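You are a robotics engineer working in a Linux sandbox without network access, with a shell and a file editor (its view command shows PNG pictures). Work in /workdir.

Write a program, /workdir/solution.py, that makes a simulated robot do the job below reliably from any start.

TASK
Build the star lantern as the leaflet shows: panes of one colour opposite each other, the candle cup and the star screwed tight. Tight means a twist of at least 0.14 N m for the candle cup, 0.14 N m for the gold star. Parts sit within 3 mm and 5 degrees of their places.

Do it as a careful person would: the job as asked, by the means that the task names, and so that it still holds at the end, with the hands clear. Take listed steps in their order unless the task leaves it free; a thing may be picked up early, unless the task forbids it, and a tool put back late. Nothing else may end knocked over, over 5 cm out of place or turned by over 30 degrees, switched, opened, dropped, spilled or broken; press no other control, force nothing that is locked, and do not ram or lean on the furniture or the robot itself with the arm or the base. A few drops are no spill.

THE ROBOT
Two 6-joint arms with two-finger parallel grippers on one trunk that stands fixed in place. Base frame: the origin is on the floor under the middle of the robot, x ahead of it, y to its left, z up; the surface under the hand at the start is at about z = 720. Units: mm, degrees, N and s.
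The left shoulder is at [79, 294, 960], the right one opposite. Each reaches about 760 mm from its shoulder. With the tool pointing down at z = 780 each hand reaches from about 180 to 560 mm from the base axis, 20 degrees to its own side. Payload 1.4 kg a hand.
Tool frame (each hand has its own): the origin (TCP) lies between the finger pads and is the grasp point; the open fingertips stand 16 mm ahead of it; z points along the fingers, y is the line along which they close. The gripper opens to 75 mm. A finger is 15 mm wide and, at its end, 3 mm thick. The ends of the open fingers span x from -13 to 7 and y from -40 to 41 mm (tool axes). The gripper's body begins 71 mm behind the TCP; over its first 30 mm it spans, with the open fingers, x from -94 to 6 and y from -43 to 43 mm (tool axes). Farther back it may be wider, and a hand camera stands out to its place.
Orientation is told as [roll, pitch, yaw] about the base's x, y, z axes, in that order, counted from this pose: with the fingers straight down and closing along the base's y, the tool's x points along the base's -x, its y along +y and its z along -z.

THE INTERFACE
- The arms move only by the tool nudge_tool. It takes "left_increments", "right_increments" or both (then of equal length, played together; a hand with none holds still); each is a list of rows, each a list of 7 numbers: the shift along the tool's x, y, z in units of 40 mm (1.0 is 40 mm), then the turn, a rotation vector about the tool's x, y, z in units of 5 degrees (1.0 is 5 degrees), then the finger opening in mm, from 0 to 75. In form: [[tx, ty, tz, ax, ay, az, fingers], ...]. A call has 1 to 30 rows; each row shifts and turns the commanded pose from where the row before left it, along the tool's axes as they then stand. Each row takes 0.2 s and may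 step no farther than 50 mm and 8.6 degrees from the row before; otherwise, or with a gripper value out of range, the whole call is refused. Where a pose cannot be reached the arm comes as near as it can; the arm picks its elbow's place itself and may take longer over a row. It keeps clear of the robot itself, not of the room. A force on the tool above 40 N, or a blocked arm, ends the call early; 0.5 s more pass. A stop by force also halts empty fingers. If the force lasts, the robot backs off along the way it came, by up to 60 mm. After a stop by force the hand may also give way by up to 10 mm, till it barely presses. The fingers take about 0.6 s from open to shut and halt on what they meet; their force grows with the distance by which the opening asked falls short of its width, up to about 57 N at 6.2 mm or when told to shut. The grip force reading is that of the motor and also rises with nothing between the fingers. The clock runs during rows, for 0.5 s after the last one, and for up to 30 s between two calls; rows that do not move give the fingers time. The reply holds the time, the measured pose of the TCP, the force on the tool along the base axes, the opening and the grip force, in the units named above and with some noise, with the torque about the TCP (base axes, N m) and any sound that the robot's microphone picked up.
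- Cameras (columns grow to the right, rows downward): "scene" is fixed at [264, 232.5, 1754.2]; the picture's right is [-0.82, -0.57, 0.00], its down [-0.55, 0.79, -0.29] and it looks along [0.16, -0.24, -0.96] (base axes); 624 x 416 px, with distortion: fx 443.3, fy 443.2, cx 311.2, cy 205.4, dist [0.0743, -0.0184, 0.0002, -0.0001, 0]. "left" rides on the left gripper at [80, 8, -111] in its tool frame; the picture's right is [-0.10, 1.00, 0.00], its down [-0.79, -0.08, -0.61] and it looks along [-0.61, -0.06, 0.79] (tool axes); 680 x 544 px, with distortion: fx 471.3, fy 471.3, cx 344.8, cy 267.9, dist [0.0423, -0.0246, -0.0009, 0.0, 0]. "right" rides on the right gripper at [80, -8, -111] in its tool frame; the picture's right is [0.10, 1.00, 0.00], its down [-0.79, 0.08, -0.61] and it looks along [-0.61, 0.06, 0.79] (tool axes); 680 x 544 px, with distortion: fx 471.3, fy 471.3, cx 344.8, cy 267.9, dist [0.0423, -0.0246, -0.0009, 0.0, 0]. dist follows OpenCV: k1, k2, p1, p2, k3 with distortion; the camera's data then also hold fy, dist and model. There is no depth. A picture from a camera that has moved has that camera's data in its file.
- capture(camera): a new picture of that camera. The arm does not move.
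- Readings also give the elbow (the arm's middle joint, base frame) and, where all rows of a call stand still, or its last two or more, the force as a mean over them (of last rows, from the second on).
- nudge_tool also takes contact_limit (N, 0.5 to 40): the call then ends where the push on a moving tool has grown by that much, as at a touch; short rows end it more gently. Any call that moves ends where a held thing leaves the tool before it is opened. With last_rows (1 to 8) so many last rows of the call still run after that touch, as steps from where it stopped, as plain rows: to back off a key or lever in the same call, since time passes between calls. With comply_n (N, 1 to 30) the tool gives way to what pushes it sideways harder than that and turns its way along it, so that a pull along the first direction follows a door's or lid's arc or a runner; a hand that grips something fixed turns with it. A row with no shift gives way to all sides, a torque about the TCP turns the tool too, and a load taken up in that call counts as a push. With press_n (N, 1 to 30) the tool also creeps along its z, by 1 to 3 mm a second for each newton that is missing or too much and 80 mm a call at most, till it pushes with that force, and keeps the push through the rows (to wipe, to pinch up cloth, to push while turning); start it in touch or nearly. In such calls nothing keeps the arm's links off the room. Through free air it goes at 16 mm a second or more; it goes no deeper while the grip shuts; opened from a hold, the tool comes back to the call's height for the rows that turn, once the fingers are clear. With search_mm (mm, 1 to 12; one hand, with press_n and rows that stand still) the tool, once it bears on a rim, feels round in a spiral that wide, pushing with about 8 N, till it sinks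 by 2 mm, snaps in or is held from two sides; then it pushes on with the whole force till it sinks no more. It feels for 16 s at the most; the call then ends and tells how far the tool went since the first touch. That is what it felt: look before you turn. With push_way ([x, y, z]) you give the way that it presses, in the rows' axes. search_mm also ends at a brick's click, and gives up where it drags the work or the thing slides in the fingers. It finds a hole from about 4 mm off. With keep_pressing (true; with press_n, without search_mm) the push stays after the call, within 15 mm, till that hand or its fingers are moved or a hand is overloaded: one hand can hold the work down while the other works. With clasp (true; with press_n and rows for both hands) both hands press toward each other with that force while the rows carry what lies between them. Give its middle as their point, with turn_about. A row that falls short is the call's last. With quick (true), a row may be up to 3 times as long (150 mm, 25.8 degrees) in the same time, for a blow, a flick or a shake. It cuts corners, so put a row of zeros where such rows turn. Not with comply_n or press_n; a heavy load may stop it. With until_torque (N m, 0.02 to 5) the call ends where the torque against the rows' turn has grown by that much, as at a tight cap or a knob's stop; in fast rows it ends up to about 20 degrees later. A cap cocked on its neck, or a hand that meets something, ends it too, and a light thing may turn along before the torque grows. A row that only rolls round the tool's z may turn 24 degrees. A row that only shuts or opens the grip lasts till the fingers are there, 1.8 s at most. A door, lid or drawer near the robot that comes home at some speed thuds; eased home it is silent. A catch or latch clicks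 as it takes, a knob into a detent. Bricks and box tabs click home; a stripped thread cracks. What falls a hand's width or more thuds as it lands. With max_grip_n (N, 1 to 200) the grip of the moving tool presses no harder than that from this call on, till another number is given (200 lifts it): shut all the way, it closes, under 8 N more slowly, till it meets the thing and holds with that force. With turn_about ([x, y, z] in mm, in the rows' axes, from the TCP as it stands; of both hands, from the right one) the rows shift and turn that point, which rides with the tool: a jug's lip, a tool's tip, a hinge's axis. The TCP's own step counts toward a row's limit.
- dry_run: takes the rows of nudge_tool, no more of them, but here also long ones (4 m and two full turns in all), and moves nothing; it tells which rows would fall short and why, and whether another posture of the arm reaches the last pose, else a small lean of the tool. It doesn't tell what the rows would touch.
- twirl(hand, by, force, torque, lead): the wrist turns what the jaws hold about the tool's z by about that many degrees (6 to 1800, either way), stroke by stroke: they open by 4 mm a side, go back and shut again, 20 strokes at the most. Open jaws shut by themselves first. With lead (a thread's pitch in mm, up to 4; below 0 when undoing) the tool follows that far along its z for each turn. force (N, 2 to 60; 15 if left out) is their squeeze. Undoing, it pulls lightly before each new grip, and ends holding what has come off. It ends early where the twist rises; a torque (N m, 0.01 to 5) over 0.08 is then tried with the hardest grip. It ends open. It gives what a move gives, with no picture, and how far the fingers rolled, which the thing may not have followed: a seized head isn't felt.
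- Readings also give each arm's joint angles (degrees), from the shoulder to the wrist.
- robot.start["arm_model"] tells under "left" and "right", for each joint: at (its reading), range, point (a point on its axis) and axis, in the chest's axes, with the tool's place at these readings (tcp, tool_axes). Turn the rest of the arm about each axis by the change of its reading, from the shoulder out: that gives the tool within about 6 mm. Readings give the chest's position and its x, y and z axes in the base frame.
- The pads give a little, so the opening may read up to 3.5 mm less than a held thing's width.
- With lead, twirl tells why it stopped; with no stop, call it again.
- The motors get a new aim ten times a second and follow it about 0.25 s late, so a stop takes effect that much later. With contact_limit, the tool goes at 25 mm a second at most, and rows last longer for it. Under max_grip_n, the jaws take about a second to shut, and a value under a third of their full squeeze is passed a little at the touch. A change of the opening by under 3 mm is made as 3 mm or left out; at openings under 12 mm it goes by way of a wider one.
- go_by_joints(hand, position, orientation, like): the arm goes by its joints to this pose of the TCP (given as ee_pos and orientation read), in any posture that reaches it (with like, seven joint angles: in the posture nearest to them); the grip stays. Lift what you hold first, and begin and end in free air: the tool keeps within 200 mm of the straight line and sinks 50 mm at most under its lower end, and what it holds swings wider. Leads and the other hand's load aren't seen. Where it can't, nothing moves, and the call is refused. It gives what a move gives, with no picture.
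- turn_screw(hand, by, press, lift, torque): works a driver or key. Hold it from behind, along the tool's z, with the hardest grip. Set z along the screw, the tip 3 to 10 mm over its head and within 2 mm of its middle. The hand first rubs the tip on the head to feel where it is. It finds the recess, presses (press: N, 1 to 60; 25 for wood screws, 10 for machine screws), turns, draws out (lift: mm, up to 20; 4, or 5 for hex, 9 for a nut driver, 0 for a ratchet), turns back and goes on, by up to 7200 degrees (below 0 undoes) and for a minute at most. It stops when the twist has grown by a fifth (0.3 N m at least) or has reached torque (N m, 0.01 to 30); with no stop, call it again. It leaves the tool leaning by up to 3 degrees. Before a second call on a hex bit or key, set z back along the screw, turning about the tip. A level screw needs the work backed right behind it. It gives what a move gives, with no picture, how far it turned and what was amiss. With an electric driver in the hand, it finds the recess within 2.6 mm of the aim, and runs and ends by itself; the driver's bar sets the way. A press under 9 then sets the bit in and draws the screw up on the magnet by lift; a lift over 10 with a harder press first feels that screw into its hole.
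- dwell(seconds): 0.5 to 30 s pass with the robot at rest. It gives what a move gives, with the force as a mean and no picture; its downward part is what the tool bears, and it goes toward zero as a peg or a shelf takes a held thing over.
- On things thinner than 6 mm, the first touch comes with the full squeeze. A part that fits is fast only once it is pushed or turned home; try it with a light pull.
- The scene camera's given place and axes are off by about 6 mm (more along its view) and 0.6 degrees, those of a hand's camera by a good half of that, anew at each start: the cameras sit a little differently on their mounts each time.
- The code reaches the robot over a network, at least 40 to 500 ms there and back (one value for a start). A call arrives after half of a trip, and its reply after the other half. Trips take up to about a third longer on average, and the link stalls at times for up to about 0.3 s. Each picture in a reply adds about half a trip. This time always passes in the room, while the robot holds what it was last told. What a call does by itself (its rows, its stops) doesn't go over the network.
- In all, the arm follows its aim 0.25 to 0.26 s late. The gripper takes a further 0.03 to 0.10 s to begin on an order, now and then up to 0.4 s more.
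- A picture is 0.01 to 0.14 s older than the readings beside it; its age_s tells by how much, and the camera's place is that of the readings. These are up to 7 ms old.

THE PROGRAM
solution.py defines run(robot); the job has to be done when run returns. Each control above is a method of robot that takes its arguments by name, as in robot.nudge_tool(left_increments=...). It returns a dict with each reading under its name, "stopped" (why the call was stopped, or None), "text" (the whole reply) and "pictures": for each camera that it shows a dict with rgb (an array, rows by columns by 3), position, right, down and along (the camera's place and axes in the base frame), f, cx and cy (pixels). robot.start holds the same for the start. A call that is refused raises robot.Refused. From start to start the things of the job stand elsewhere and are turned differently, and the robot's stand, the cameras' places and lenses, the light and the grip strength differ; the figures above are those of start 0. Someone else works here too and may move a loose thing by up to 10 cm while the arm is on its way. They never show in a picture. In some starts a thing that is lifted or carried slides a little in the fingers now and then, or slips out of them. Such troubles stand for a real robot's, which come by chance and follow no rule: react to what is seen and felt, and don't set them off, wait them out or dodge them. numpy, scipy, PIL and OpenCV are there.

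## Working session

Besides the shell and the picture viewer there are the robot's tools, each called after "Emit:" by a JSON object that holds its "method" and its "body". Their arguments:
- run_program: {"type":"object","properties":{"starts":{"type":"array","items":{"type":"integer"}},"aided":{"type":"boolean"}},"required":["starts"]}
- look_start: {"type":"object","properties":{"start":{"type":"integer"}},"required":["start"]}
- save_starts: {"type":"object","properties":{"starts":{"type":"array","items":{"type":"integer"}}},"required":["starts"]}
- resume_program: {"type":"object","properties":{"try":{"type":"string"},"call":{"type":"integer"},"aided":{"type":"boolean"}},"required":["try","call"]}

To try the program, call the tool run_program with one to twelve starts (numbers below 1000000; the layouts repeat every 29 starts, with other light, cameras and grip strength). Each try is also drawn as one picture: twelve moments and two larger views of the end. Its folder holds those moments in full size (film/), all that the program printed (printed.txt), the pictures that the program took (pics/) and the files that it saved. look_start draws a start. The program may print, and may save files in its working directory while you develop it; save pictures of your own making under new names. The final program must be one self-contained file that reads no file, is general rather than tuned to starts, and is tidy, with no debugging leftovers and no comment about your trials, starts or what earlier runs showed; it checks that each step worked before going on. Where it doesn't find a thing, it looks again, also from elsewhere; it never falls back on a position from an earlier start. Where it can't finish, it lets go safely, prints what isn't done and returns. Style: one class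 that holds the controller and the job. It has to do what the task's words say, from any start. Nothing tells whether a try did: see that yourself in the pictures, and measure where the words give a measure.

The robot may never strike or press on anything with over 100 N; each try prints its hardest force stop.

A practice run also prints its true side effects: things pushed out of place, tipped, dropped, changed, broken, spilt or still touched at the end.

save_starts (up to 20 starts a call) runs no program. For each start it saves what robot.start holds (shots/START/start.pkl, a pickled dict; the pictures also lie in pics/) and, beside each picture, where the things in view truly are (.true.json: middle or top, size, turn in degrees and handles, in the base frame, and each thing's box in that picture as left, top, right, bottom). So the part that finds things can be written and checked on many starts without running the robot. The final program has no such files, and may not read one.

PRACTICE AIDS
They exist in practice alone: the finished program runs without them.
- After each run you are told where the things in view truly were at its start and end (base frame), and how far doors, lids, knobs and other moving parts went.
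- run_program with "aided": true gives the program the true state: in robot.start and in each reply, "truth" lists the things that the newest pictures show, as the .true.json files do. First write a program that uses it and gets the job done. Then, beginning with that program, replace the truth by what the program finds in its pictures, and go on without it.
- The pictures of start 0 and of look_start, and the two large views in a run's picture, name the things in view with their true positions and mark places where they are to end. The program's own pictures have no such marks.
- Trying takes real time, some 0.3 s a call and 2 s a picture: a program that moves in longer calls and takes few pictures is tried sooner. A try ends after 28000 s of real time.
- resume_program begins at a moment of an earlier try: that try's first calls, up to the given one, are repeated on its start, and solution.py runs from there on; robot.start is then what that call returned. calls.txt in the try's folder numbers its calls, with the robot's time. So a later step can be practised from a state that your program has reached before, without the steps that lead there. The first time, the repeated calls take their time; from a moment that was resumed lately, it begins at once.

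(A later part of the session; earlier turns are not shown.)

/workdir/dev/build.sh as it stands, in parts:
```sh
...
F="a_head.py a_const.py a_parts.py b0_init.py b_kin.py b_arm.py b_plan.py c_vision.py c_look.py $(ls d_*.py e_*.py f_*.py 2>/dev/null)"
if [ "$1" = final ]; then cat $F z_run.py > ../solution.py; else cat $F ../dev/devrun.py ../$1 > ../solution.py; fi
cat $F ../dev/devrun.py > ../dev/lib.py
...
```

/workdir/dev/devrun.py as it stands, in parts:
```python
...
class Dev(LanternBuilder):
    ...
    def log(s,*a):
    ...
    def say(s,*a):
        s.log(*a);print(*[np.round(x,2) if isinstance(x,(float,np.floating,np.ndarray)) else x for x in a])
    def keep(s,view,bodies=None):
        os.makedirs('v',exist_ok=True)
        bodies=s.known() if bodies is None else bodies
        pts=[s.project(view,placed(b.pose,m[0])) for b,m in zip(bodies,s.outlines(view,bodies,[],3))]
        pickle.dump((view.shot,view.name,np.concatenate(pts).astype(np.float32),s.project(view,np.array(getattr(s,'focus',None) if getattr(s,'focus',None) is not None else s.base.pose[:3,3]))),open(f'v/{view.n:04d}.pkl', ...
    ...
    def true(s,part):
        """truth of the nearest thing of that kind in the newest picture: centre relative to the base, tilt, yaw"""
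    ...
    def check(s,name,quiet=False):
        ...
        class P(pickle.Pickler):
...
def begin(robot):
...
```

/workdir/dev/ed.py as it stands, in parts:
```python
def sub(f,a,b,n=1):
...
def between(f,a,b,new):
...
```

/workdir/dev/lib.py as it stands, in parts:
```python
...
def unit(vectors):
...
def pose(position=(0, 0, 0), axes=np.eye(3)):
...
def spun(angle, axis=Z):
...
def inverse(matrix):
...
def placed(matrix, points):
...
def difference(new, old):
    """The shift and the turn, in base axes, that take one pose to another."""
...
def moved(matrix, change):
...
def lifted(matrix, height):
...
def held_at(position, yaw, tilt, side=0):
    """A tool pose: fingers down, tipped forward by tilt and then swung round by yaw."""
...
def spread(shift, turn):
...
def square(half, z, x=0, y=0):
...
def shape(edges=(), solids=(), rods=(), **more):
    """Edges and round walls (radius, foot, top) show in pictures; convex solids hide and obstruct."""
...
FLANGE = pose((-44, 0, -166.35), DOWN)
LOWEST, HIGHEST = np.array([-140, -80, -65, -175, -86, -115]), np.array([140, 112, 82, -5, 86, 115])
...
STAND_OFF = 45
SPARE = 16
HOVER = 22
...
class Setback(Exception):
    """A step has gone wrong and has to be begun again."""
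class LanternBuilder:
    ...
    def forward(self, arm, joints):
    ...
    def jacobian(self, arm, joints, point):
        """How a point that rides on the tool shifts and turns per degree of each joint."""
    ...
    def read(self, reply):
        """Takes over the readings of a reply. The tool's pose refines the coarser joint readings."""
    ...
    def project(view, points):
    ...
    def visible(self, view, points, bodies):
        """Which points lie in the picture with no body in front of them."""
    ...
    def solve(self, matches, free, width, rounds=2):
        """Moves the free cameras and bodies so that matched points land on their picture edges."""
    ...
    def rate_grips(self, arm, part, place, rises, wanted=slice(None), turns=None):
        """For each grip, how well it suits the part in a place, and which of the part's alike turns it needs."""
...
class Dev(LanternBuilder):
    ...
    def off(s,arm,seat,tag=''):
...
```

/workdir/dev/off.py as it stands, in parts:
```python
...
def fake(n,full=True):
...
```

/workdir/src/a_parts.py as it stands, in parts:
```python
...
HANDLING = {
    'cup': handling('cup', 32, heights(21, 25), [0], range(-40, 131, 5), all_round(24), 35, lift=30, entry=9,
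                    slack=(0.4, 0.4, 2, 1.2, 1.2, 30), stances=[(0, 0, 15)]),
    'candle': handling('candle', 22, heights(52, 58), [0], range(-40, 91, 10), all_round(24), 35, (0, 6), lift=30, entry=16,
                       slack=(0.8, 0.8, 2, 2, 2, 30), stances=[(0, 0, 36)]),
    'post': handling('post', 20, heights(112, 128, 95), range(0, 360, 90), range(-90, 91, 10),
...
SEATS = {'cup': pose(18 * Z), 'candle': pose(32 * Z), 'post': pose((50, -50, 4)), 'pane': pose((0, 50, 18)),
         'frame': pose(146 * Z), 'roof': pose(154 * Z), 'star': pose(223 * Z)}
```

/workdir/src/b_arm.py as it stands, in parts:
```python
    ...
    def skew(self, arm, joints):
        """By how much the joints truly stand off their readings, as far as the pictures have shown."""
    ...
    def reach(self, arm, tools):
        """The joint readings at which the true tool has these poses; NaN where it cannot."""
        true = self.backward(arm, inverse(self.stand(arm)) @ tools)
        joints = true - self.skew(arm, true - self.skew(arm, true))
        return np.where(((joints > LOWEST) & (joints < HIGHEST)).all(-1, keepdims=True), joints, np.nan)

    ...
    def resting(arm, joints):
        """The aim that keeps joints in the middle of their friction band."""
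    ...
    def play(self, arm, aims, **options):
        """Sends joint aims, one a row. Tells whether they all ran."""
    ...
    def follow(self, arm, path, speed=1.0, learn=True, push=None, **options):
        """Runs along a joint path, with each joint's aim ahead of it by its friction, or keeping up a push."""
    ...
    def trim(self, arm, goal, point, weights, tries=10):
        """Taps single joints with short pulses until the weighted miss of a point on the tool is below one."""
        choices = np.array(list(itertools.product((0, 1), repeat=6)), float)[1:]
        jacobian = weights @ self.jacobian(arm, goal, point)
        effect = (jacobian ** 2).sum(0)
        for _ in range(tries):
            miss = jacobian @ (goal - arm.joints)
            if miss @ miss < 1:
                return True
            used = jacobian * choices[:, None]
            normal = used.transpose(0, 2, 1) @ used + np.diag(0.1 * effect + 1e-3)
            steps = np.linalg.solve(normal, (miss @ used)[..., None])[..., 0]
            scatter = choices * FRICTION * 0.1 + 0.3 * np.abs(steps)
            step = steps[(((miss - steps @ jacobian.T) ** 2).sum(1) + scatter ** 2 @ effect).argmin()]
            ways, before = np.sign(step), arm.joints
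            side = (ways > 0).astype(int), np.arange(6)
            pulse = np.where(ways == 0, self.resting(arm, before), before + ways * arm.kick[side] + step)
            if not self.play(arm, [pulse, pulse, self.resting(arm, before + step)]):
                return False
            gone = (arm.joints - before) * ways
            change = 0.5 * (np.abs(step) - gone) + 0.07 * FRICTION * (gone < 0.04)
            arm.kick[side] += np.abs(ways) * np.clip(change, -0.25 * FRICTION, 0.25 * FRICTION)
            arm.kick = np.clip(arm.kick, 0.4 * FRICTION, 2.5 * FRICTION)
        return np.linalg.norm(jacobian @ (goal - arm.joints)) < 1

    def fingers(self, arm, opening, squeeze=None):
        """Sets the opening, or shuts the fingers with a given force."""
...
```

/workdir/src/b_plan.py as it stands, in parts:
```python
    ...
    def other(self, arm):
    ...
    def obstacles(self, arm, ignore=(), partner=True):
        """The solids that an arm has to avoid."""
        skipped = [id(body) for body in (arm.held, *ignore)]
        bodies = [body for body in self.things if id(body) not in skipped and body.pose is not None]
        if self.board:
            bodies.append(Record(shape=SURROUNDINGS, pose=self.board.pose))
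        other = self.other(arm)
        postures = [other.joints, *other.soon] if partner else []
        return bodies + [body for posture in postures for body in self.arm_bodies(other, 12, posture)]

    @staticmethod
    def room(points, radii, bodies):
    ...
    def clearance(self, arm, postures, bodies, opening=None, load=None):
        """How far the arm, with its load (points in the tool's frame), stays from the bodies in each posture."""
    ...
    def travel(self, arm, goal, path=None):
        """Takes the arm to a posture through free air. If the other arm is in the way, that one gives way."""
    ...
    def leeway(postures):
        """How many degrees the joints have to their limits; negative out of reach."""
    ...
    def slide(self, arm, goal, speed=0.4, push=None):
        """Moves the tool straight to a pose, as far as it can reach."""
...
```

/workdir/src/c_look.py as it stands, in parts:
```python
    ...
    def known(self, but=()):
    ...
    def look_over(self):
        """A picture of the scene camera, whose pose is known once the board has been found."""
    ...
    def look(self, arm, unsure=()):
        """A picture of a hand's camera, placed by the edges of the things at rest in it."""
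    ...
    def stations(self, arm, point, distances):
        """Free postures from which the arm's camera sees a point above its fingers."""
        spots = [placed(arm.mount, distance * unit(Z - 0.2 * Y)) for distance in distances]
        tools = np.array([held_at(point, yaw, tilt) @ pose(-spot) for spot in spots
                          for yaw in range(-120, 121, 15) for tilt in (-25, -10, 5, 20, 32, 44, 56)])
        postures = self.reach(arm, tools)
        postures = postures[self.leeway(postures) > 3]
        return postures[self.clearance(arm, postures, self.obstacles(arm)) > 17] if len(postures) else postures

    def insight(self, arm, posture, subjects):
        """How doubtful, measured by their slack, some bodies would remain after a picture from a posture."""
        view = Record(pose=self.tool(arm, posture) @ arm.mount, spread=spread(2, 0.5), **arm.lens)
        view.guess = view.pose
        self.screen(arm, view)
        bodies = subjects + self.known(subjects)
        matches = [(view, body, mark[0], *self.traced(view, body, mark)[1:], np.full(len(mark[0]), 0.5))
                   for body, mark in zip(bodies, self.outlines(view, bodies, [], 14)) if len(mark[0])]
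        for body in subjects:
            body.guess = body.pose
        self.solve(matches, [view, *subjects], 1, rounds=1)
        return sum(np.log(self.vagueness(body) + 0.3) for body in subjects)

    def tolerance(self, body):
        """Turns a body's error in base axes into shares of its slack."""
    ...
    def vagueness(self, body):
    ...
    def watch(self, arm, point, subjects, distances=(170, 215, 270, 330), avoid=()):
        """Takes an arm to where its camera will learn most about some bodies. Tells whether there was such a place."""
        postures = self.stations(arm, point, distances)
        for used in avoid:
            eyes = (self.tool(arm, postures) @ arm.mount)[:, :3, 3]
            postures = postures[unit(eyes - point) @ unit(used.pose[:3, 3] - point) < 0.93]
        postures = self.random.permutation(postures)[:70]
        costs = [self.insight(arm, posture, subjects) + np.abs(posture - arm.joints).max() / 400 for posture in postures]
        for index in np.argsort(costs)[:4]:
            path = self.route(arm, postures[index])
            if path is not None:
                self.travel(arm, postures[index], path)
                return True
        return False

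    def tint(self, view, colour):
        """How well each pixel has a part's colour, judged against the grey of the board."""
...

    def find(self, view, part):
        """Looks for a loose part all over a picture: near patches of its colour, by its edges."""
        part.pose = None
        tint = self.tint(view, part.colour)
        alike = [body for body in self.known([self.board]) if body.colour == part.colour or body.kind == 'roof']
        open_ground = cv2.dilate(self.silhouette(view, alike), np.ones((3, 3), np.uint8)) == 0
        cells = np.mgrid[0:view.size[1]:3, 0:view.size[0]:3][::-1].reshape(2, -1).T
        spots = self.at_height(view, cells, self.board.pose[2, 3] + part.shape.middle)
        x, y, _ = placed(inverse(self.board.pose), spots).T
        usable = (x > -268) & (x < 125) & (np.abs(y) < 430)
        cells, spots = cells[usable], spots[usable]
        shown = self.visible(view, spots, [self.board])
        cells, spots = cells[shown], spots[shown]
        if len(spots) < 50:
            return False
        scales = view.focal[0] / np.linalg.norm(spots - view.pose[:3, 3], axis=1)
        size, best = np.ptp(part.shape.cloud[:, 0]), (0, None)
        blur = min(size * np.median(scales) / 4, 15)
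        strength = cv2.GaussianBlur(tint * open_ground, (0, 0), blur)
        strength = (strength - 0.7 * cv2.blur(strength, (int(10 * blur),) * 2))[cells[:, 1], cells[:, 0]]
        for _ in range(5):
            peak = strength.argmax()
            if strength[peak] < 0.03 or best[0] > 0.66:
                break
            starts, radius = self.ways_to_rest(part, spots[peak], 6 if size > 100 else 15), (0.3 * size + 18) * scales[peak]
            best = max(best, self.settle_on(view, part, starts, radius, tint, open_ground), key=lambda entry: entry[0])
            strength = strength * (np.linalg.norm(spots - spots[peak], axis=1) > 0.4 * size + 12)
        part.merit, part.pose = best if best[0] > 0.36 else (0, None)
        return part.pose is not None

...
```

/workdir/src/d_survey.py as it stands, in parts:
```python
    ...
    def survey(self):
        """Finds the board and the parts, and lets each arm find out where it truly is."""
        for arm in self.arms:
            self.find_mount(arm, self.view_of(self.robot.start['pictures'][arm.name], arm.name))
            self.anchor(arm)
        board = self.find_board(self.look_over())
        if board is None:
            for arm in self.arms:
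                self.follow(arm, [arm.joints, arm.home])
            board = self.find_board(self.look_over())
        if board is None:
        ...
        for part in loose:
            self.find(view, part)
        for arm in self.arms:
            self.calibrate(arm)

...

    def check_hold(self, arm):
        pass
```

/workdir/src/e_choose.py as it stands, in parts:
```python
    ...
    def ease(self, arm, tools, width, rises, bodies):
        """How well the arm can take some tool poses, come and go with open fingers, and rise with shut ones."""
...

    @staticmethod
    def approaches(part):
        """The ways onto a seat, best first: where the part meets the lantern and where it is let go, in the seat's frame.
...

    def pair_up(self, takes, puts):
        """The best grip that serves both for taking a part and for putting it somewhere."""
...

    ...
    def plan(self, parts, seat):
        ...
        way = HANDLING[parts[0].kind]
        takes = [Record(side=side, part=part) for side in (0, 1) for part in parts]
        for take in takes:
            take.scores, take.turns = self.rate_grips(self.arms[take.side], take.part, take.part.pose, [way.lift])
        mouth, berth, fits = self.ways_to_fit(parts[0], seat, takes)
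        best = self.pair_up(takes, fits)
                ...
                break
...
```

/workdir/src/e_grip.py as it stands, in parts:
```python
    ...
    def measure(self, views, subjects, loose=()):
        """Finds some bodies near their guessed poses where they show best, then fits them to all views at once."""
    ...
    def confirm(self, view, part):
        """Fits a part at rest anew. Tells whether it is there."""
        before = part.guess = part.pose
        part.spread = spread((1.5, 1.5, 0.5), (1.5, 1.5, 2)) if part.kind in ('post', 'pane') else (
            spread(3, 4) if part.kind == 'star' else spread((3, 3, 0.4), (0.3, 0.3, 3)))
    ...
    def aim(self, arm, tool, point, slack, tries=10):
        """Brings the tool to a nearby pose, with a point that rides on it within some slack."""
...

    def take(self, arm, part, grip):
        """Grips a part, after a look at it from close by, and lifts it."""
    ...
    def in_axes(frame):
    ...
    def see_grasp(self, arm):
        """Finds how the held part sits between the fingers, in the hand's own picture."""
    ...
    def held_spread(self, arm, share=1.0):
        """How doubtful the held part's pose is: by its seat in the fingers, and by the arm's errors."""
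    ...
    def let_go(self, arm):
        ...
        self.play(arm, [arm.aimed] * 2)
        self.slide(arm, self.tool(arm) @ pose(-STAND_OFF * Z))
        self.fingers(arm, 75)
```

```bash
cd /workdir; grep -n "self.skew(arm, true" src/b_kin.py; cat > dev/pl5.py <<'EOF'
exec(open('/workdir/dev/off.py').read())
w=HANDLING['post'];names={}
for z in (112,128,95):
  for y in (0,90,180,270):
    for t in range(-90,91,10):
      for b in (0,8):
        m=np.abs(w.grips-held_at((0,0,z),y,t)@pose(-b*Z)).max((1,2))<1e-6
        if m.any(): names[m.argmax()]=(y,t)
def d(s):
    o={}
    for i in np.nonzero(np.isfinite(s))[0]: o.setdefault(names[i][0],[]).append(names[i][1])
    return ' '.join(f'y{y}:{min(v)}..{max(v)}' for y,v in sorted(o.items())) or '-'
for n in (25,10,26):
    L=fake(n);print('start',n)
    for k in('cup','candle'): getattr(L,k).pose=L.base.pose@SEATS[k]
    for i,p in enumerate(L.posts): print(' rack',i,*['|'+d(L.rate_grips(a,p,p.pose,[34])[0]) for a in L.arms])
    for p,a in zip(L.posts,(0,90)): p.pose=L.base.pose@spun(a)@SEATS['post']
    p=L.posts[2]
    for a in (-90,180): print(' seat',a,*['|'+d(L.rate_grips(arm,p,L.base.pose@spun(a)@SEATS['post'],[7,36])[0]) for arm in L.arms])
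    L.posts[3].pose=L.base.pose@spun(-90)@SEATS['post']
    print(' seat NL last',*['|'+d(L.rate_grips(arm,p,L.base.pose@spun(180)@SEATS['post'],[7,36])[0]) for arm in L.arms])
EOF
python dev/pl5.py
```

```text
start 25
 rack 0 |y0:10..80 y90:-20..20 y270:0..40 |y0:80..90 y90:70..90
 rack 1 |y0:10..80 y90:-20..30 y270:-10..30 |-
 rack 2 |y0:10..80 y90:-10..30 y270:-20..30 |-
 rack 3 |y0:10..80 y90:0..40 y270:-20..20 |-
 seat -90 |y0:80..90 y90:50..80 |y90:40..80
 seat 180 |y90:80..80 y180:40..90 |y180:50..90 y270:80..90
 seat NL last |y90:80..80 y180:40..90 |y180:50..90
start 10
 rack 0 |y0:10..80 y90:-20..0 y270:10..40 |y0:50..90 y90:50..90
 rack 1 |y0:10..80 y90:-20..10 y270:0..60 |y0:70..90 y90:70..90
 rack 2 |y0:10..80 y90:-40..20 y270:0..50 |-
 rack 3 |y0:10..80 y90:-30..20 y270:-10..40 |-
 seat -90 |y90:70..90 |y90:30..80
 seat 180 |y90:80..90 y180:50..90 |y180:40..90 y270:70..80
 seat NL last |y90:80..90 y180:50..90 |y180:40..90
start 26
 rack 0 |y0:10..80 y90:-20..-10 y270:10..40 |y0:30..90 y90:30..90
 rack 1 |y0:0..80 y90:-20..10 y270:0..60 |y0:40..90 y90:40..90
 rack 2 |y0:0..80 y90:-50..20 y270:-10..60 |y0:60..90 y90:50..60
 rack 3 |y0:0..70 y90:-60..30 y270:-20..50 |y0:80..80
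 seat -90 |y0:80..90 y90:80..90 |y0:-50..-10 y90:20..80 y180:20..50
 seat 180 |y90:60..90 y180:50..90 |y90:-80..-20 y180:20..80 y270:40..80
 seat NL last |y90:60..90 y180:50..90 |y90:-20..-20 y180:20..80 y270:40..60
```

```bash
cd /workdir; grep -n -A5 "def reach" src/b_kin.py | cat -A | cut -c1-150 | head; git status 2>/dev/null | head -3
```

```text
(no output)
```

```bash
cd /workdir; wc -l src/*; grep -n "def reach" src/* | head; ls -la src | head -20
```

```text
   63 src/a_const.py
  138 src/a_head.py
  119 src/a_parts.py
   30 src/b0_init.py
  166 src/b_arm.py
   45 src/b_kin.py
  137 src/b_plan.py
  222 src/c_look.py
  218 src/c_vision.py
   39 src/d_survey.py
   97 src/e_choose.py
   85 src/e_grip.py
   74 src/f_fit.py
 1433 total
src/b_arm.py:29:    def reach(self, arm, tools):
total 112
drwxr-xr-x  2 agent agent  4096 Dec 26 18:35 .
drwxr-xr-x 11 agent agent  4096 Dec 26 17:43 ..
-rw-r--r--  1 agent agent  3244 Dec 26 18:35 a_const.py
-rw-r--r--  1 agent agent  4739 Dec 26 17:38 a_head.py
-rw-r--r--  1 agent agent  7172 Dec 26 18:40 a_parts.py
-rw-r--r--  1 agent agent  1474 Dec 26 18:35 b0_init.py
-rw-r--r--  1 agent agent  9483 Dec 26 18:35 b_arm.py
-rw-r--r--  1 agent agent  2725 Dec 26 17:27 b_kin.py
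-rw-r--r--  1 agent agent  7711 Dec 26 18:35 b_plan.py
-rw-r--r--  1 agent agent 13205 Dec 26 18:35 c_look.py
-rw-r--r--  1 agent agent 13711 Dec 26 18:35 c_vision.py
-rw-r--r--  1 agent agent  1856 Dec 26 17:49 d_survey.py
-rw-r--r--  1 agent agent  6081 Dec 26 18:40 e_choose.py
-rw-r--r--  1 agent agent  4355 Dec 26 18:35 e_grip.py
-rw-r--r--  1 agent agent  3928 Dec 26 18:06 f_fit.py
```

```bash
cd /workdir; cat > /tmp/e3.py <<'EOF'
exec(open('/workdir/dev/ed.py').read())
sub('b_arm.py','''        joints = true - self.skew(arm, true - self.skew(arm, true))
''','''        joints, near = true.copy(), ((true > LOWEST - 8) & (true < HIGHEST + 8)).all(-1)
        joints[near] -= self.skew(arm, true[near] - self.skew(arm, true[near]))
''')
sub('b_arm.py','''        for _ in range(tries):
            miss = jacobian @ (goal - arm.joints)
            if miss @ miss < 1:
''','''        for attempt in range(tries):
            miss = jacobian @ (goal - arm.joints)
            if miss @ miss < 1 + 0.2 * max(attempt - 3, 0):
''')
sub('b_plan.py','''        other = self.other(arm)
        for _ in range(3):
            path = self.route''','''        other = self.other(arm)
        if np.isnan(goal).any():
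            raise Setback(f'a goal of the {arm.name} arm is out of reach')
        for _ in range(3):
            path = self.route''')
sub('c_look.py','''                self.travel(arm, postures[index], path)
''','''                self.travel(arm, postures[index], path)
                self.open_wide(arm)
''')
sub('c_look.py','self.clearance(arm, postures, self.obstacles(arm)) > 17','self.clearance(arm, postures, self.obstacles(arm), 75) > 17')
between('d_survey.py','    def check_hold',None,'''    def tell_colours(self, view):
        """Sorts the panes into the two reddest and the two greenest."""
        redness = self.tint(view, 'red') - self.tint(view, 'green')
        grid = np.mgrid[-40:41:5, -1.5:1.6:3, 10:125:5].reshape(3, -1).T

        def judged(pane):
            points = placed(pane.pose, grid)
            pixels = self.project(view, points[self.visible(view, points, self.known())]).round().astype(int)
            return redness[pixels[:, 1], pixels[:, 0]].sum() / (len(pixels) + 10)

        for pane, colour in zip(sorted(self.panes, key=judged), ('green', 'green', 'red', 'red')):
            pane.colour = colour

    def locate(self, part):
        """Looks for a part: from above with the arms out of the way, then with the hands' cameras."""
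        for arm in self.arms:
            self.travel(arm, arm.home)
        for spot in [None, None, (-120, 0), (-120, -150), (-120, 150), (20, -250), (20, 250), (-230, -100), (-230, 100), (60, 0)]:
            if spot is None:
                view = self.look_over()
            else:
                arm = self.arms[int(spot[1] <= 0)]
                if not self.watch(arm, placed(self.board.pose, (*spot, 0)), [], (300, 360)):
                    continue
                view = self.look(arm)
            if self.find(view, part) and self.inspect(part):
                return
        raise Setback(f'the {part.kind} is not to be found')

    def inspect(self, part):
        """Finds out from close by just how a part rests. Tells whether it is there."""
        middle = placed(part.pose, part.shape.middle * Z)
        part.firm, part.spread = False, spread(5, 10)
        for arm in sorted(self.arms, key=lambda arm: np.linalg.norm(arm.foot - middle)):
            if self.watch(arm, middle, [part], (215, 270)):
                view = self.look(arm, [part])
                if view.sure and self.find(view, part, middle):
                    return self.confirm(view, part)
        part.pose = None
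        return False
''')
sub('d_survey.py','''            self.find(view, part)
        for arm''','''            self.find(view, part)
        self.tell_colours(view)
        for arm''')
sub('c_look.py','def find(self, view, part):','def find(self, view, part, near=None):')
sub('c_look.py','''(np.abs(y) < 430)
''','''(np.abs(y) < 430)
        if near is not None:
            usable &= np.linalg.norm(spots - near, axis=1) < 45
''')
sub('c_look.py',"        self.solve(matches, [view, *subjects], 1, rounds=1)\n","        self.solve(matches, [view, *subjects], 1, rounds=1)\n")
between('e_grip.py','    def take(self','    @staticmethod\n    def in_axes','''    def open_wide(self, arm):
        """Opens an empty hand fully if there is room, which clears its camera's view."""
        if not arm.held and arm.opening < 75 and self.clearance(arm, arm.joints[None], self.obstacles(arm), 75)[0] > 4:
            self.fingers(arm, 75)

    def come_up(self, arm, tool, width):
        """Takes the open hand to where it stands off from a grip."""
        goal = self.reach(arm, tool @ pose(-STAND_OFF * Z))
        if np.isfinite(goal).all() and self.clearance(arm, goal[None], self.obstacles(arm, partner=False), arm.opening)[0] < 10:
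            self.fingers(arm, width + SPARE)
        self.travel(arm, goal)
        self.open_wide(arm)

    def take(self, arm, part, grip):
        """Grips a part, after a look at it from close by, and lifts it."""
        way, expected = HANDLING[part.kind], part.pose
        self.come_up(arm, part.pose @ grip, way.width)
        view = self.look(arm, [part])
        if not self.confirm(view, part):
            part.pose = None
            raise Setback(f'the {part.kind} is not where it was')
        if np.abs(difference(part.pose @ grip, expected @ grip)).max() > 9:
            raise Setback(f'the {part.kind} has shifted')
        tool = self.tool(arm) @ arm.mount @ inverse(view.pose) @ part.pose @ grip
        self.fingers(arm, way.width + SPARE)
        self.slide(arm, lifted(tool, 1.5))
        self.aim(arm, tool, tool[:3, 3], np.diag([0.5, 0.8, 0.6, 0.6, 0.5, 0.6]) @ self.in_axes(tool))
        off = difference(np.eye(4), inverse(self.tool(arm)) @ tool)
        if np.abs(off).max() < 5:
            self.fingers(arm, 0, 60)
        arm.held, arm.grasp = part, inverse(grip @ moved(np.eye(4), off * (1, 0, 1, 0, 1, 0)))
        if not -4.5 < arm.width - way.width < 3:
            self.let_go(arm)
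            part.pose = None
            raise Setback(f'the grip on the {part.kind} has missed')
        arm.grasp_doubt, arm.stop = spread((1.5, 0.5, 1.5), (0.7, 2, 0.7)), None
        self.slide(arm, lifted(self.tool(arm), way.lift))
        self.see_grasp(arm)

    def check_hold(self, arm):
        """Raises a setback if the hand has lost its part."""
        part, stop, arm.stop = arm.held, arm.stop, None
        if part and (arm.width < HANDLING[part.kind].width - 6 or 'left' in str(stop).split(arm.name, 1)[-1]):
            arm.held = part.pose = None
            self.fingers(arm, HANDLING[part.kind].width + SPARE)
            raise Setback(f'the {part.kind} has slipped out of the hand')

    def set_down(self, arm, place):
        """Sets the held part down on the board."""
        part, tool = arm.held, place @ inverse(arm.grasp)
        self.travel(arm, self.reach(arm, lifted(tool, HANDLING[part.kind].lift)))
        self.look(arm)
        self.see_grasp(arm)
        tool = place @ inverse(arm.grasp)
        self.slide(arm, lifted(tool, 6))
        self.aim(arm, lifted(tool, 5), tool[:3, 3], np.diag([0.2, 0.2, 0.4, 0.7, 0.7, 0.3]))
        self.slide(arm, lifted(tool, -3), 0.25)
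        self.let_go(arm)
        part.pose = place
        if not self.confirm(self.look(arm, [part]), part):
            part.pose = None

''')
sub('e_grip.py','''self.tool(arm) @ pose(-STAND_OFF * Z))
        self.fingers(arm, 75)''','''self.tool(arm) @ pose(-STAND_OFF * Z))
        self.open_wide(arm)''')
sub('e_grip.py',"spread((1.5, 1.5, 0.5), (1.5, 1.5, 2)) if part.kind in ('post', 'pane') else (","spread((1.5, 1.5, 0.5), (1.5, 1.5, 2)) if part.kind in ('post', 'pane') and part.pose[2, 2] > 0.9 else (")
sub('e_choose.py','''        takes = [Record(side=side, part=part) for side in (0, 1) for part in parts]
        for take in takes:
            take.scores, take.turns = self.rate_grips(self.arms[take.side], take.part, take.part.pose, [way.lift])
''','''        takes = self.ways_to_take(parts)
''')
sub('e_choose.py','''    def pair_up(''','''    def ways_to_take(self, parts):
        """For each part and arm, how well each grip suits. A part that is in a hand has only the grip nearest to its own."""
        way, takes = HANDLING[parts[0].kind], []
        for side, arm in enumerate(self.arms):
            if arm.held:
                apart = inverse(way.turns[:, None] @ way.grips) - arm.grasp
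                apart = np.linalg.norm(apart[..., :3, :3], axis=(2, 3)) + np.linalg.norm(apart[..., :3, 3], axis=2) / 100
                return [Record(side=side, part=arm.held, turns=way.turns[apart.argmin(0)],
                               scores=np.where(apart.min(0) == apart.min(), 2.0, -np.inf))]
        for side, part in itertools.product((0, 1), parts):
            scores, turns = self.rate_grips(self.arms[side], part, part.pose, [way.lift])
            outer = np.linalg.norm((part.pose - self.base.pose)[:2, 3]) / 250 - 1 if part.kind == 'post' else 0
            takes.append(Record(side=side, part=part, scores=scores + outer, turns=turns))
        return takes

    def pair_up(''')
EOF
python /tmp/e3.py
cat > src/f_fit.py <<'EOF'

    # ---------------------------------------------------------------- fitting a part

    def seat_now(self, seat, supports):
        """A seat of the base's frame, shifted and turned by as much as the parts that bear it stand off their own."""
        seat = self.base.pose @ seat
        if not supports:
            return seat
        due = [square(5, seat[2, 3], *(self.base.pose @ body.seat)[:2, 3]) for body in supports]
        real = np.concatenate([placed(body.pose @ inverse(self.base.pose @ body.seat), top) for body, top in zip(supports, due)])
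        due = np.concatenate(due)
        old, new = (points - points.mean(0) for points in (due, real))
        turn = np.degrees(np.arctan2(np.cross(old, new)[:, 2].sum(), (old * new).sum()))
        return pose(real.mean(0)) @ spun(turn) @ pose(-due.mean(0)) @ seat

    def loosen(self, supports):
        """Allows for the play of the base in its brackets, and of some parts on their seats."""
        self.base.guess, self.base.spread = self.base.pose, spread((0.6, 0.6, 0.03), (0.03, 0.03, 0.5))
        for body in supports:
            body.guess = self.base.pose @ body.seat
            body.spread = spread(0.3, (0.5, 0.5, 1)) if body.kind == 'post' else spread((0.8, 0.8, 0.3), (0.2, 0.2, 0.8))
        return [self.base, *supports]

    def observe(self, arm, supports, before=None):
        """Measures the held part, and what it is to be fitted to, with both hands' cameras.

        With before, an earlier measurement (pose on the tool as read, doubt) is taken in. Gives the other hand's view.
        """
        part, views = arm.held, [self.look(self.other(arm)), self.look(arm)]
        part.guess, part.spread = part.pose, self.held_spread(arm)
        if before:
            part.guess, part.spread = self.forward(arm, arm.joints) @ before[0], 3 * before[1] + spread(0.25, 0.1)
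        expected, usable = part.pose, [view for view in views if view.sure] or views[:1]
        self.measure(usable, [part], self.loosen(supports))
        if part.score < 0.5:
            part.pose = part.guess = expected
            part.spread = 16 * self.held_spread(arm)
            self.measure(usable, [part], self.loosen(supports))
        if part.score < 0.45 or part.marks < 25:
            part.pose = expected
            raise Setback(f'the {part.kind} is not seen in the hand')
        arm.grasp = inverse(self.tool(arm)) @ part.pose
        return views[0]

    def line_up(self, arm, mouth, enough, gap=5.0):
        """Holds the part a little above where it meets the lantern, so that the shoulder alone will swing it in.

        Tells whether it was there already.
        """
        part = arm.held
        goal = self.reach(arm, mouth @ inverse(arm.grasp))
        if np.isnan(goal).any():
            raise Setback(f'the seat of the {part.kind} is out of reach with this grip')
        swing = self.jacobian(arm, goal, mouth[:3, 3])[:, 1]
        above = self.tool(arm, goal + gap / swing[2] * np.eye(6)[1])
        along_swing = np.eye(6)
        along_swing[:2, 2] = -swing[:2] / swing[2]
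        weights = self.tolerance(part) @ along_swing
        if np.linalg.norm(weights @ difference(above @ arm.grasp, part.pose)) < enough:
            return True
        self.aim(arm, above, (above @ arm.grasp)[:3, 3], weights)
        return False

    def bring(self, arm, mouth, supports):
        """Carries the held part over where it meets the lantern and lines it up, as seen from two sides."""
        part, before, views = arm.held, None, []
        self.travel(arm, self.reach(arm, lifted(self.seat_now(mouth, supports), HOVER) @ inverse(arm.grasp)))
        part.spread = self.held_spread(arm)
        for last in (False, True):
            self.watch(self.other(arm), part.pose[:3, 3] + 10 * Z, [part], avoid=views)
            for _ in range(6):
                view = self.observe(arm, supports, before)
                last = last or self.vagueness(part) < 0.5
                if self.line_up(arm, self.seat_now(mouth, supports), 1.4 if last else 3):
                    break
            before, views, part.spread = (inverse(self.forward(arm, arm.joints)) @ part.pose, part.doubt), [view], 3 * part.doubt
            if last:
                return

    def swing_in(self, arm, level):
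        """Lowers the held part with the shoulder alone, until it is a little below a level or bears on something."""
        part, shoulder = arm.held, np.eye(6)[1]
        rate = -self.jacobian(arm, arm.joints, part.pose[:3, 3])[2, 1]
        start, band = self.resting(arm, arm.joints), arm.drag[:, 1].mean()
        turn, depth = 0.8 * band, part.pose[2, 3] - level
        for beyond in (4, 9, 15):
            turns = np.linspace(turn, band + (depth + beyond) / rate, 6)
            self.play(arm, [start + turn * shoulder for turn in turns])
            self.check_hold(arm)
            turn = turns[-1]
            if part.pose[2, 3] < level - 4:
                return

    def press(self, arm, force, point, steps=4):
        """Leans the joints' aims so that a point on the tool bears on what it touches with a force."""
        lean = self.lean(arm, arm.joints, force, point)
        goal = self.resting(arm, arm.joints) + lean + np.clip(lean, -arm.drag.mean(0), arm.drag.mean(0))
        return self.play(arm, np.linspace(arm.aimed, goal, steps + 1)[1:])

    def enter(self, arm, mouth, supports):
        """Gets the held part's foot into its hole or grooves, or over its pegs."""
        part = arm.held
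        for _ in range(4):
            self.bring(arm, mouth, supports)
            level = self.seat_now(mouth, supports)[2, 3]
            self.swing_in(arm, level)
            try:
                self.observe(arm, supports)
                if part.pose[2, 3] < level - (2.2 if mouth[2, 2] > 0.999 else 1.6):
                    return
            except Setback:
                pass
            self.play(arm, [self.resting(arm, arm.joints)] * 2)
            self.slide(arm, lifted(self.tool(arm), HOVER))
        raise Setback(f'the {part.kind} does not go in')

    def tip_up(self, arm):
        """Opens the fingers round a pane that leans in the mouths of its grooves, and eases it upright with one of them."""
        pane, tool, arm.held = arm.held, self.tool(arm), None
        foot, outward = pane.pose[:3, 3], -unit(pane.pose[:3, 2] * (1, 1, 0))
        lean, side = np.arccos(pane.pose[2, 2]), -np.sign(tool[:3, 1] @ outward)
        wrist = (tool @ inverse(FLANGE))[:3, 3]
        tools = np.array([pose(wrist) @ spun(yaw) @ pose(-wrist) @ tool for yaw in np.arange(-40, 40, 0.25)])
        for opening, share in ((14, 0.9), (22, 0.7), (32, 0.45), (44, 0.2), (44, 0)):
            tips = (tools @ np.array([(x, side * opening / 2, 14, 1) for x in (8.5, -3)]).T)[:, :3].transpose(0, 2, 1) - foot
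            misses = np.abs((tips @ outward + tips[..., 2] * np.tan(share * lean)).max(1) + 1.5)
            arm.opening = opening
            self.slide(arm, tools[misses.argmin()], 0.3)
        self.play(arm, [arm.aimed] * 3)
        self.slide(arm, lifted(self.tool(arm), 20))

    def fit_in(self, arm, seat, plan, supports):
        """Puts the held part on its seat and lets go."""
        part = arm.held
        tools = self.base.pose @ seat @ np.array([plan.mouth, plan.berth]) @ inverse(arm.grasp)
        soon = self.reach(arm, np.r_[tools, tools @ pose(-STAND_OFF * Z)])
        arm.soon = soon[self.leeway(soon) > 0]
        self.enter(arm, seat @ plan.mouth, supports)
        if plan.berth[2, 2] < 0.999:
            self.tip_up(arm)
        else:
            self.slide(arm, self.seat_now(seat @ plan.berth, supports) @ inverse(arm.grasp))
            if plan.berth[2, 3] == 0:
                self.press(arm, -4 * Z, part.pose[:3, 3])
            self.let_go(arm)
        arm.soon = []
        self.check_seat(part, seat @ plan.turn, supports)

    def check_seat(self, part, seat, supports):
        """Looks whether a part that has been let go sits in its place. If so, it belongs to the lantern from now on."""
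        part.pose = part.guess = self.seat_now(seat, supports) @ pose(part.kind in THREADED and 4 * Z or 0 * Z)
        part.spread = spread((1, 1, 2), (0.7, 0.7, 3))
        self.measure([self.look(arm, [part]) for arm in self.arms], [part], self.loosen(supports))
        off = np.abs(difference(part.pose, part.guess))
        if part.score < 0.45 or off[:3].max() > 2.5 or off[3:].max() > 4:
            part.pose = None
            raise Setback(f'the {part.kind} is not on its seat')
        part.seat, part.carrier, part.firm = seat, self.base, True
        self.base.riders.append(part)
EOF
sed -i 's/self.seat_now(seat, supports) @ pose(part.kind in THREADED and 4 \* Z or 0 \* Z)/lifted(self.seat_now(seat, supports), 4 * (part.kind in THREADED))/' src/f_fit.py
cat >> src/a_parts.py <<'EOF'

# The parts that are screwed on: the heights and tilts of the grips that may turn them, and the push that steadies them.
THREADED = {'cup': Record(grips=[(23, 35), (23, 45), (23, 20)], push=2), 'star': Record(grips=[(12.5, 80), (13, 88)], push=4)}
EOF
cat > src/f_screw.py <<'EOF'

    # ---------------------------------------------------------------- screwing

    def way_to_turn(self, part):
        """The arm, the grip and the headings that give the longest stroke round a part."""
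        yaws, ways = np.arange(180, -180, -10), []
        for arm, (number, (height, tilt)) in itertools.product(self.arms, enumerate(THREADED[part.kind].grips)):
            tools = np.array([held_at(part.pose[:3, 3] + height * Z, yaw, tilt) for yaw in yaws])
            scores = self.ease(arm, tools, HANDLING[part.kind].width, [-4], self.obstacles(arm, [part], partner=False))
            for count in range(3, 12):
                runs = sliding_window_view(scores, count).min(1)
                ways.append((runs.max() + 0.15 * count - 0.1 * number, arm, held_at(height * Z, 0, tilt),
                             yaws[runs.argmax()], yaws[runs.argmax() + count - 1]))
        score, *way = max(ways, key=lambda entry: entry[0])
        if score == -np.inf:
            raise Setback(f'no arm can turn the {part.kind}')
        return way

    def gap_under(self, arm, part, supports):
        """Measures how far a threaded part still stands above its seat."""
        views = [self.look(hand, [part]) for hand in self.arms]
        part.guess, part.spread = part.pose, spread((0.6, 0.6, 1), (0.5, 0.5, 15 if part.kind == 'star' else 0.1))
        self.measure(views, [part], self.loosen(supports))
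        if part.score < 0.4:
            raise Setback(f'the {part.kind} is not seen on its stud')
        return part.pose[2, 3] - self.seat_now(part.seat, supports)[2, 3], views[self.arms.index(arm)]

    def screw(self, part, supports):
        """Turns a part down its thread, stroke by stroke, until it twice resists with well over the twist asked."""
        arm, grip, first, last = self.way_to_turn(part)
        width, stops = HANDLING[part.kind].width, 0

        def arc(start, end):
            tools = np.array([pose(part.pose[:3, 3]) @ spun(yaw) @ grip for yaw in np.linspace(start, end, 24)])
            postures = self.reach(arm, tools)
            return np.r_[[arm.joints], postures[np.isfinite(postures).all(1)][1:]]

        arm.soon = arc(first, last)[1::7]
        self.come_up(arm, pose(part.pose[:3, 3]) @ spun(first) @ grip, width)
        self.watch(self.other(arm), part.pose[:3, 3], [part])
        self.gap_under(arm, part, supports)
        self.fingers(arm, width + SPARE)
        for _ in range(45):
            tool = pose(part.pose[:3, 3]) @ spun(first) @ grip
            self.aim(arm, tool, tool[:3, 3], np.diag([0.6, 0.8, 0.6, 0.6, 0.6, 0.6]) @ self.in_axes(tool), 5)
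            self.fingers(arm, 0, 25)
            before = self.tool(arm)
            free = self.follow(arm, arc(first, last), 0.3 if stops else 0.7, False,
                               (-THREADED[part.kind].push * Z, part.pose[:3, 3]), until_torque=0.2)
            turned = -difference(self.tool(arm), before)[5]
            self.note('stroke', free, turned, arm.width, self.reply[arm.name + '_wrist_torque'])
            self.play(arm, [self.resting(arm, arm.joints)] * 2)
            self.fingers(arm, width + SPARE)
            self.play(arm, [arm.aimed] * 2)
            part.pose = part.pose @ spun(-turned)
            self.follow(arm, arc(first - turned, first), learn=False)
            gap, _ = self.gap_under(arm, part, supports)
            self.note('gap', gap)
            stops = 0 if free else stops + 1
            if stops >= 2 and gap < 1:
                self.slide(arm, self.tool(arm) @ pose(-STAND_OFF * Z))
                arm.soon = []
                return
        raise Setback(f'the {part.kind} does not get tight')

    def note(self, *words):
        pass
EOF
sed -i 's/views\[self.arms.index(arm)\]/views[arm is self.arms[1]]/' src/f_screw.py
cat > src/f_steps.py <<'EOF'

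    # ---------------------------------------------------------------- the job

    def install(self, parts, seat, supports=()):
        """Fetches one of some parts and puts it on a seat, with as many new grips and new attempts as it takes."""
        for _ in range(10):
            try:
                spare = [part for part in parts if part.seat is None]
                for part in spare:
                    if part.pose is None:
                        self.locate(part)
                    elif not part.firm and part.kind == 'star' and not self.inspect(part):
                        self.locate(part)
                plan = self.plan(spare, seat)
                arm, part = plan.arm, plan.part
                part.pose = part.pose @ plan.taken
                if arm.held:
                    arm.grasp = arm.grasp @ plan.taken
                else:
                    self.take(arm, part, plan.grip)
                if plan.place is None:
                    self.fit_in(arm, seat, plan, supports)
                    return part
                self.set_down(arm, plan.place)
            except Setback as setback:
                self.report(f'{setback}; trying again')
                for arm in self.arms:
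                    arm.soon = []
        raise Setback(f'the {parts[0].kind} could not be put in')

    @staticmethod
    def report(words):
        print(words)

    def steps(self):
        """The steps of the leaflet, by name."""
        def put_pane(colour, turn):
            seat = spun(turn) @ SEATS['pane']
            posts = [post for post in self.posts if np.linalg.norm((post.seat - seat)[:2, 3]) < 60]
            self.install([pane for pane in self.panes if pane.colour == colour], seat, posts)

        yield 'candle cup', lambda: self.install([self.cup], SEATS['cup'])
        yield 'screwing the cup tight', lambda: self.screw(self.cup, [])
        yield 'candle', lambda: self.install([self.candle], SEATS['candle'])
        for name, turn in (('far right', 0), ('far left', 90), ('near right', -90), ('near left', 180)):
            yield name + ' post', lambda: self.install(self.posts, spun(turn) @ SEATS['post'])
        for name, colour, turn in (('far', 'red', -90), ('near', 'red', 90), ('left', 'green', 0), ('right', 'green', 180)):
            yield f'{name} {colour} pane', lambda: put_pane(colour, turn)
        yield 'top frame', lambda: self.install([self.frame], SEATS['frame'], self.posts)
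        yield 'roof', lambda: self.install([self.roof], SEATS['roof'], [self.frame])
        yield 'gold star', lambda: self.install([self.star], SEATS['star'], [self.roof])
        yield 'screwing the star tight', lambda: self.screw(self.star, [self.roof])
EOF
python - <<'EOF'
exec(open('/workdir/dev/ed.py').read())
sub('f_steps.py','plan = self.plan(spare, seat)','plan = self.plan(spare, self.base.pose @ seat)')
sub('dev/devrun.py','''    def keep(s,view''','''    def note(s,*a): s.log('NOTE',*a)
    def report(s,w): s.log('REPORT',w);print(s.robot.n,w)
    def plan(s,parts,seat):
        t=time.process_time();P=super().plan(parts,seat);z=P.grip[:3,2]
        s.log('PLAN',P.part.kind,P.arm.name,P.score,'grip',P.grip[:3,3],'tilt %.0f'%np.degrees(np.arccos(-z[2])),'via' if P.place is not None else 'berth h%.0f lean%.0f'%(P.berth[2,3],np.degrees(np.arccos(P.berth[2,2]))),'cpu %.0f'%(time.process_time()-t));return P
    def line_up(s,arm,mouth,enough,gap=5.0):
        d=difference(arm.held.pose,mouth);r=super().line_up(arm,mouth,enough,gap);s.mouth=mouth;s.log('  line',r,d);return r
    def swing_in(s,arm,level):
        n=s.robot.n;super().swing_in(arm,level);s.off(arm,s.mouth,f'SWUNG{s.robot.n-n}')
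    def observe(s,arm,supports,before=None):
        v=super().observe(arm,supports,before)
        if getattr(s,'mouth',None) is not None: s.log('   obs',difference(arm.held.pose,s.mouth),'base',difference(s.base.pose,s.board.pose)[[0,1,5]],*[difference(b.pose,s.base.pose@b.seat)[3:] for b in supports])
        return v
    def let_go(s,arm):
        if getattr(s,'mouth',None) is not None: s.off(arm,s.mouth,'LETGO')
        s.mouth=None;super().let_go(arm)
    def check_seat(s,part,seat,supports):
        try: super().check_seat(part,seat,supports)
        finally: s.log('SEAT',part.kind,part.score,None if part.pose is None else difference(part.pose,s.base.pose@seat))
    def take(s,arm,part,grip):
        super().take(arm,part,grip);s.log('TOOK',part.kind,arm.width,s.reply[arm.name+'_grip_force'])
    def job(s,start=0,stop=99,skip=()):
        for k,(name,step) in enumerate(s.steps()):
            if start<=k<stop and k not in skip:
                s.check(f'step{k}');s.log('STEP',k,name,'cpu %.0f'%time.process_time())
                try: step()
                except Setback as e: s.say('FAILED',k,name,e);return
        s.check(f'step{min(stop,k+1)}');s.say('done',s.robot.n,'calls',s.reply['time'],'s cpu %.0f'%time.process_time())
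    def keep(s,view''')
EOF
cat > t/j1.py <<'EOF'
def run(robot):
    L=begin(robot);L.survey();L.log([p.colour for p in L.panes]);L.job(0,8)
EOF
dev/build.sh t/j1.py; python dev/pl4.py 25 2>&1 | tail -3
```

```text
1859 ../solution.py
25 B=660,10 0:l3.6 90:l3.2> -90:r3.6 180:l-5.6> 13s
25 B=660,10 90:l3.2> 0:r3.3 180:l-5.4> -90:l-5.6> 19s
```

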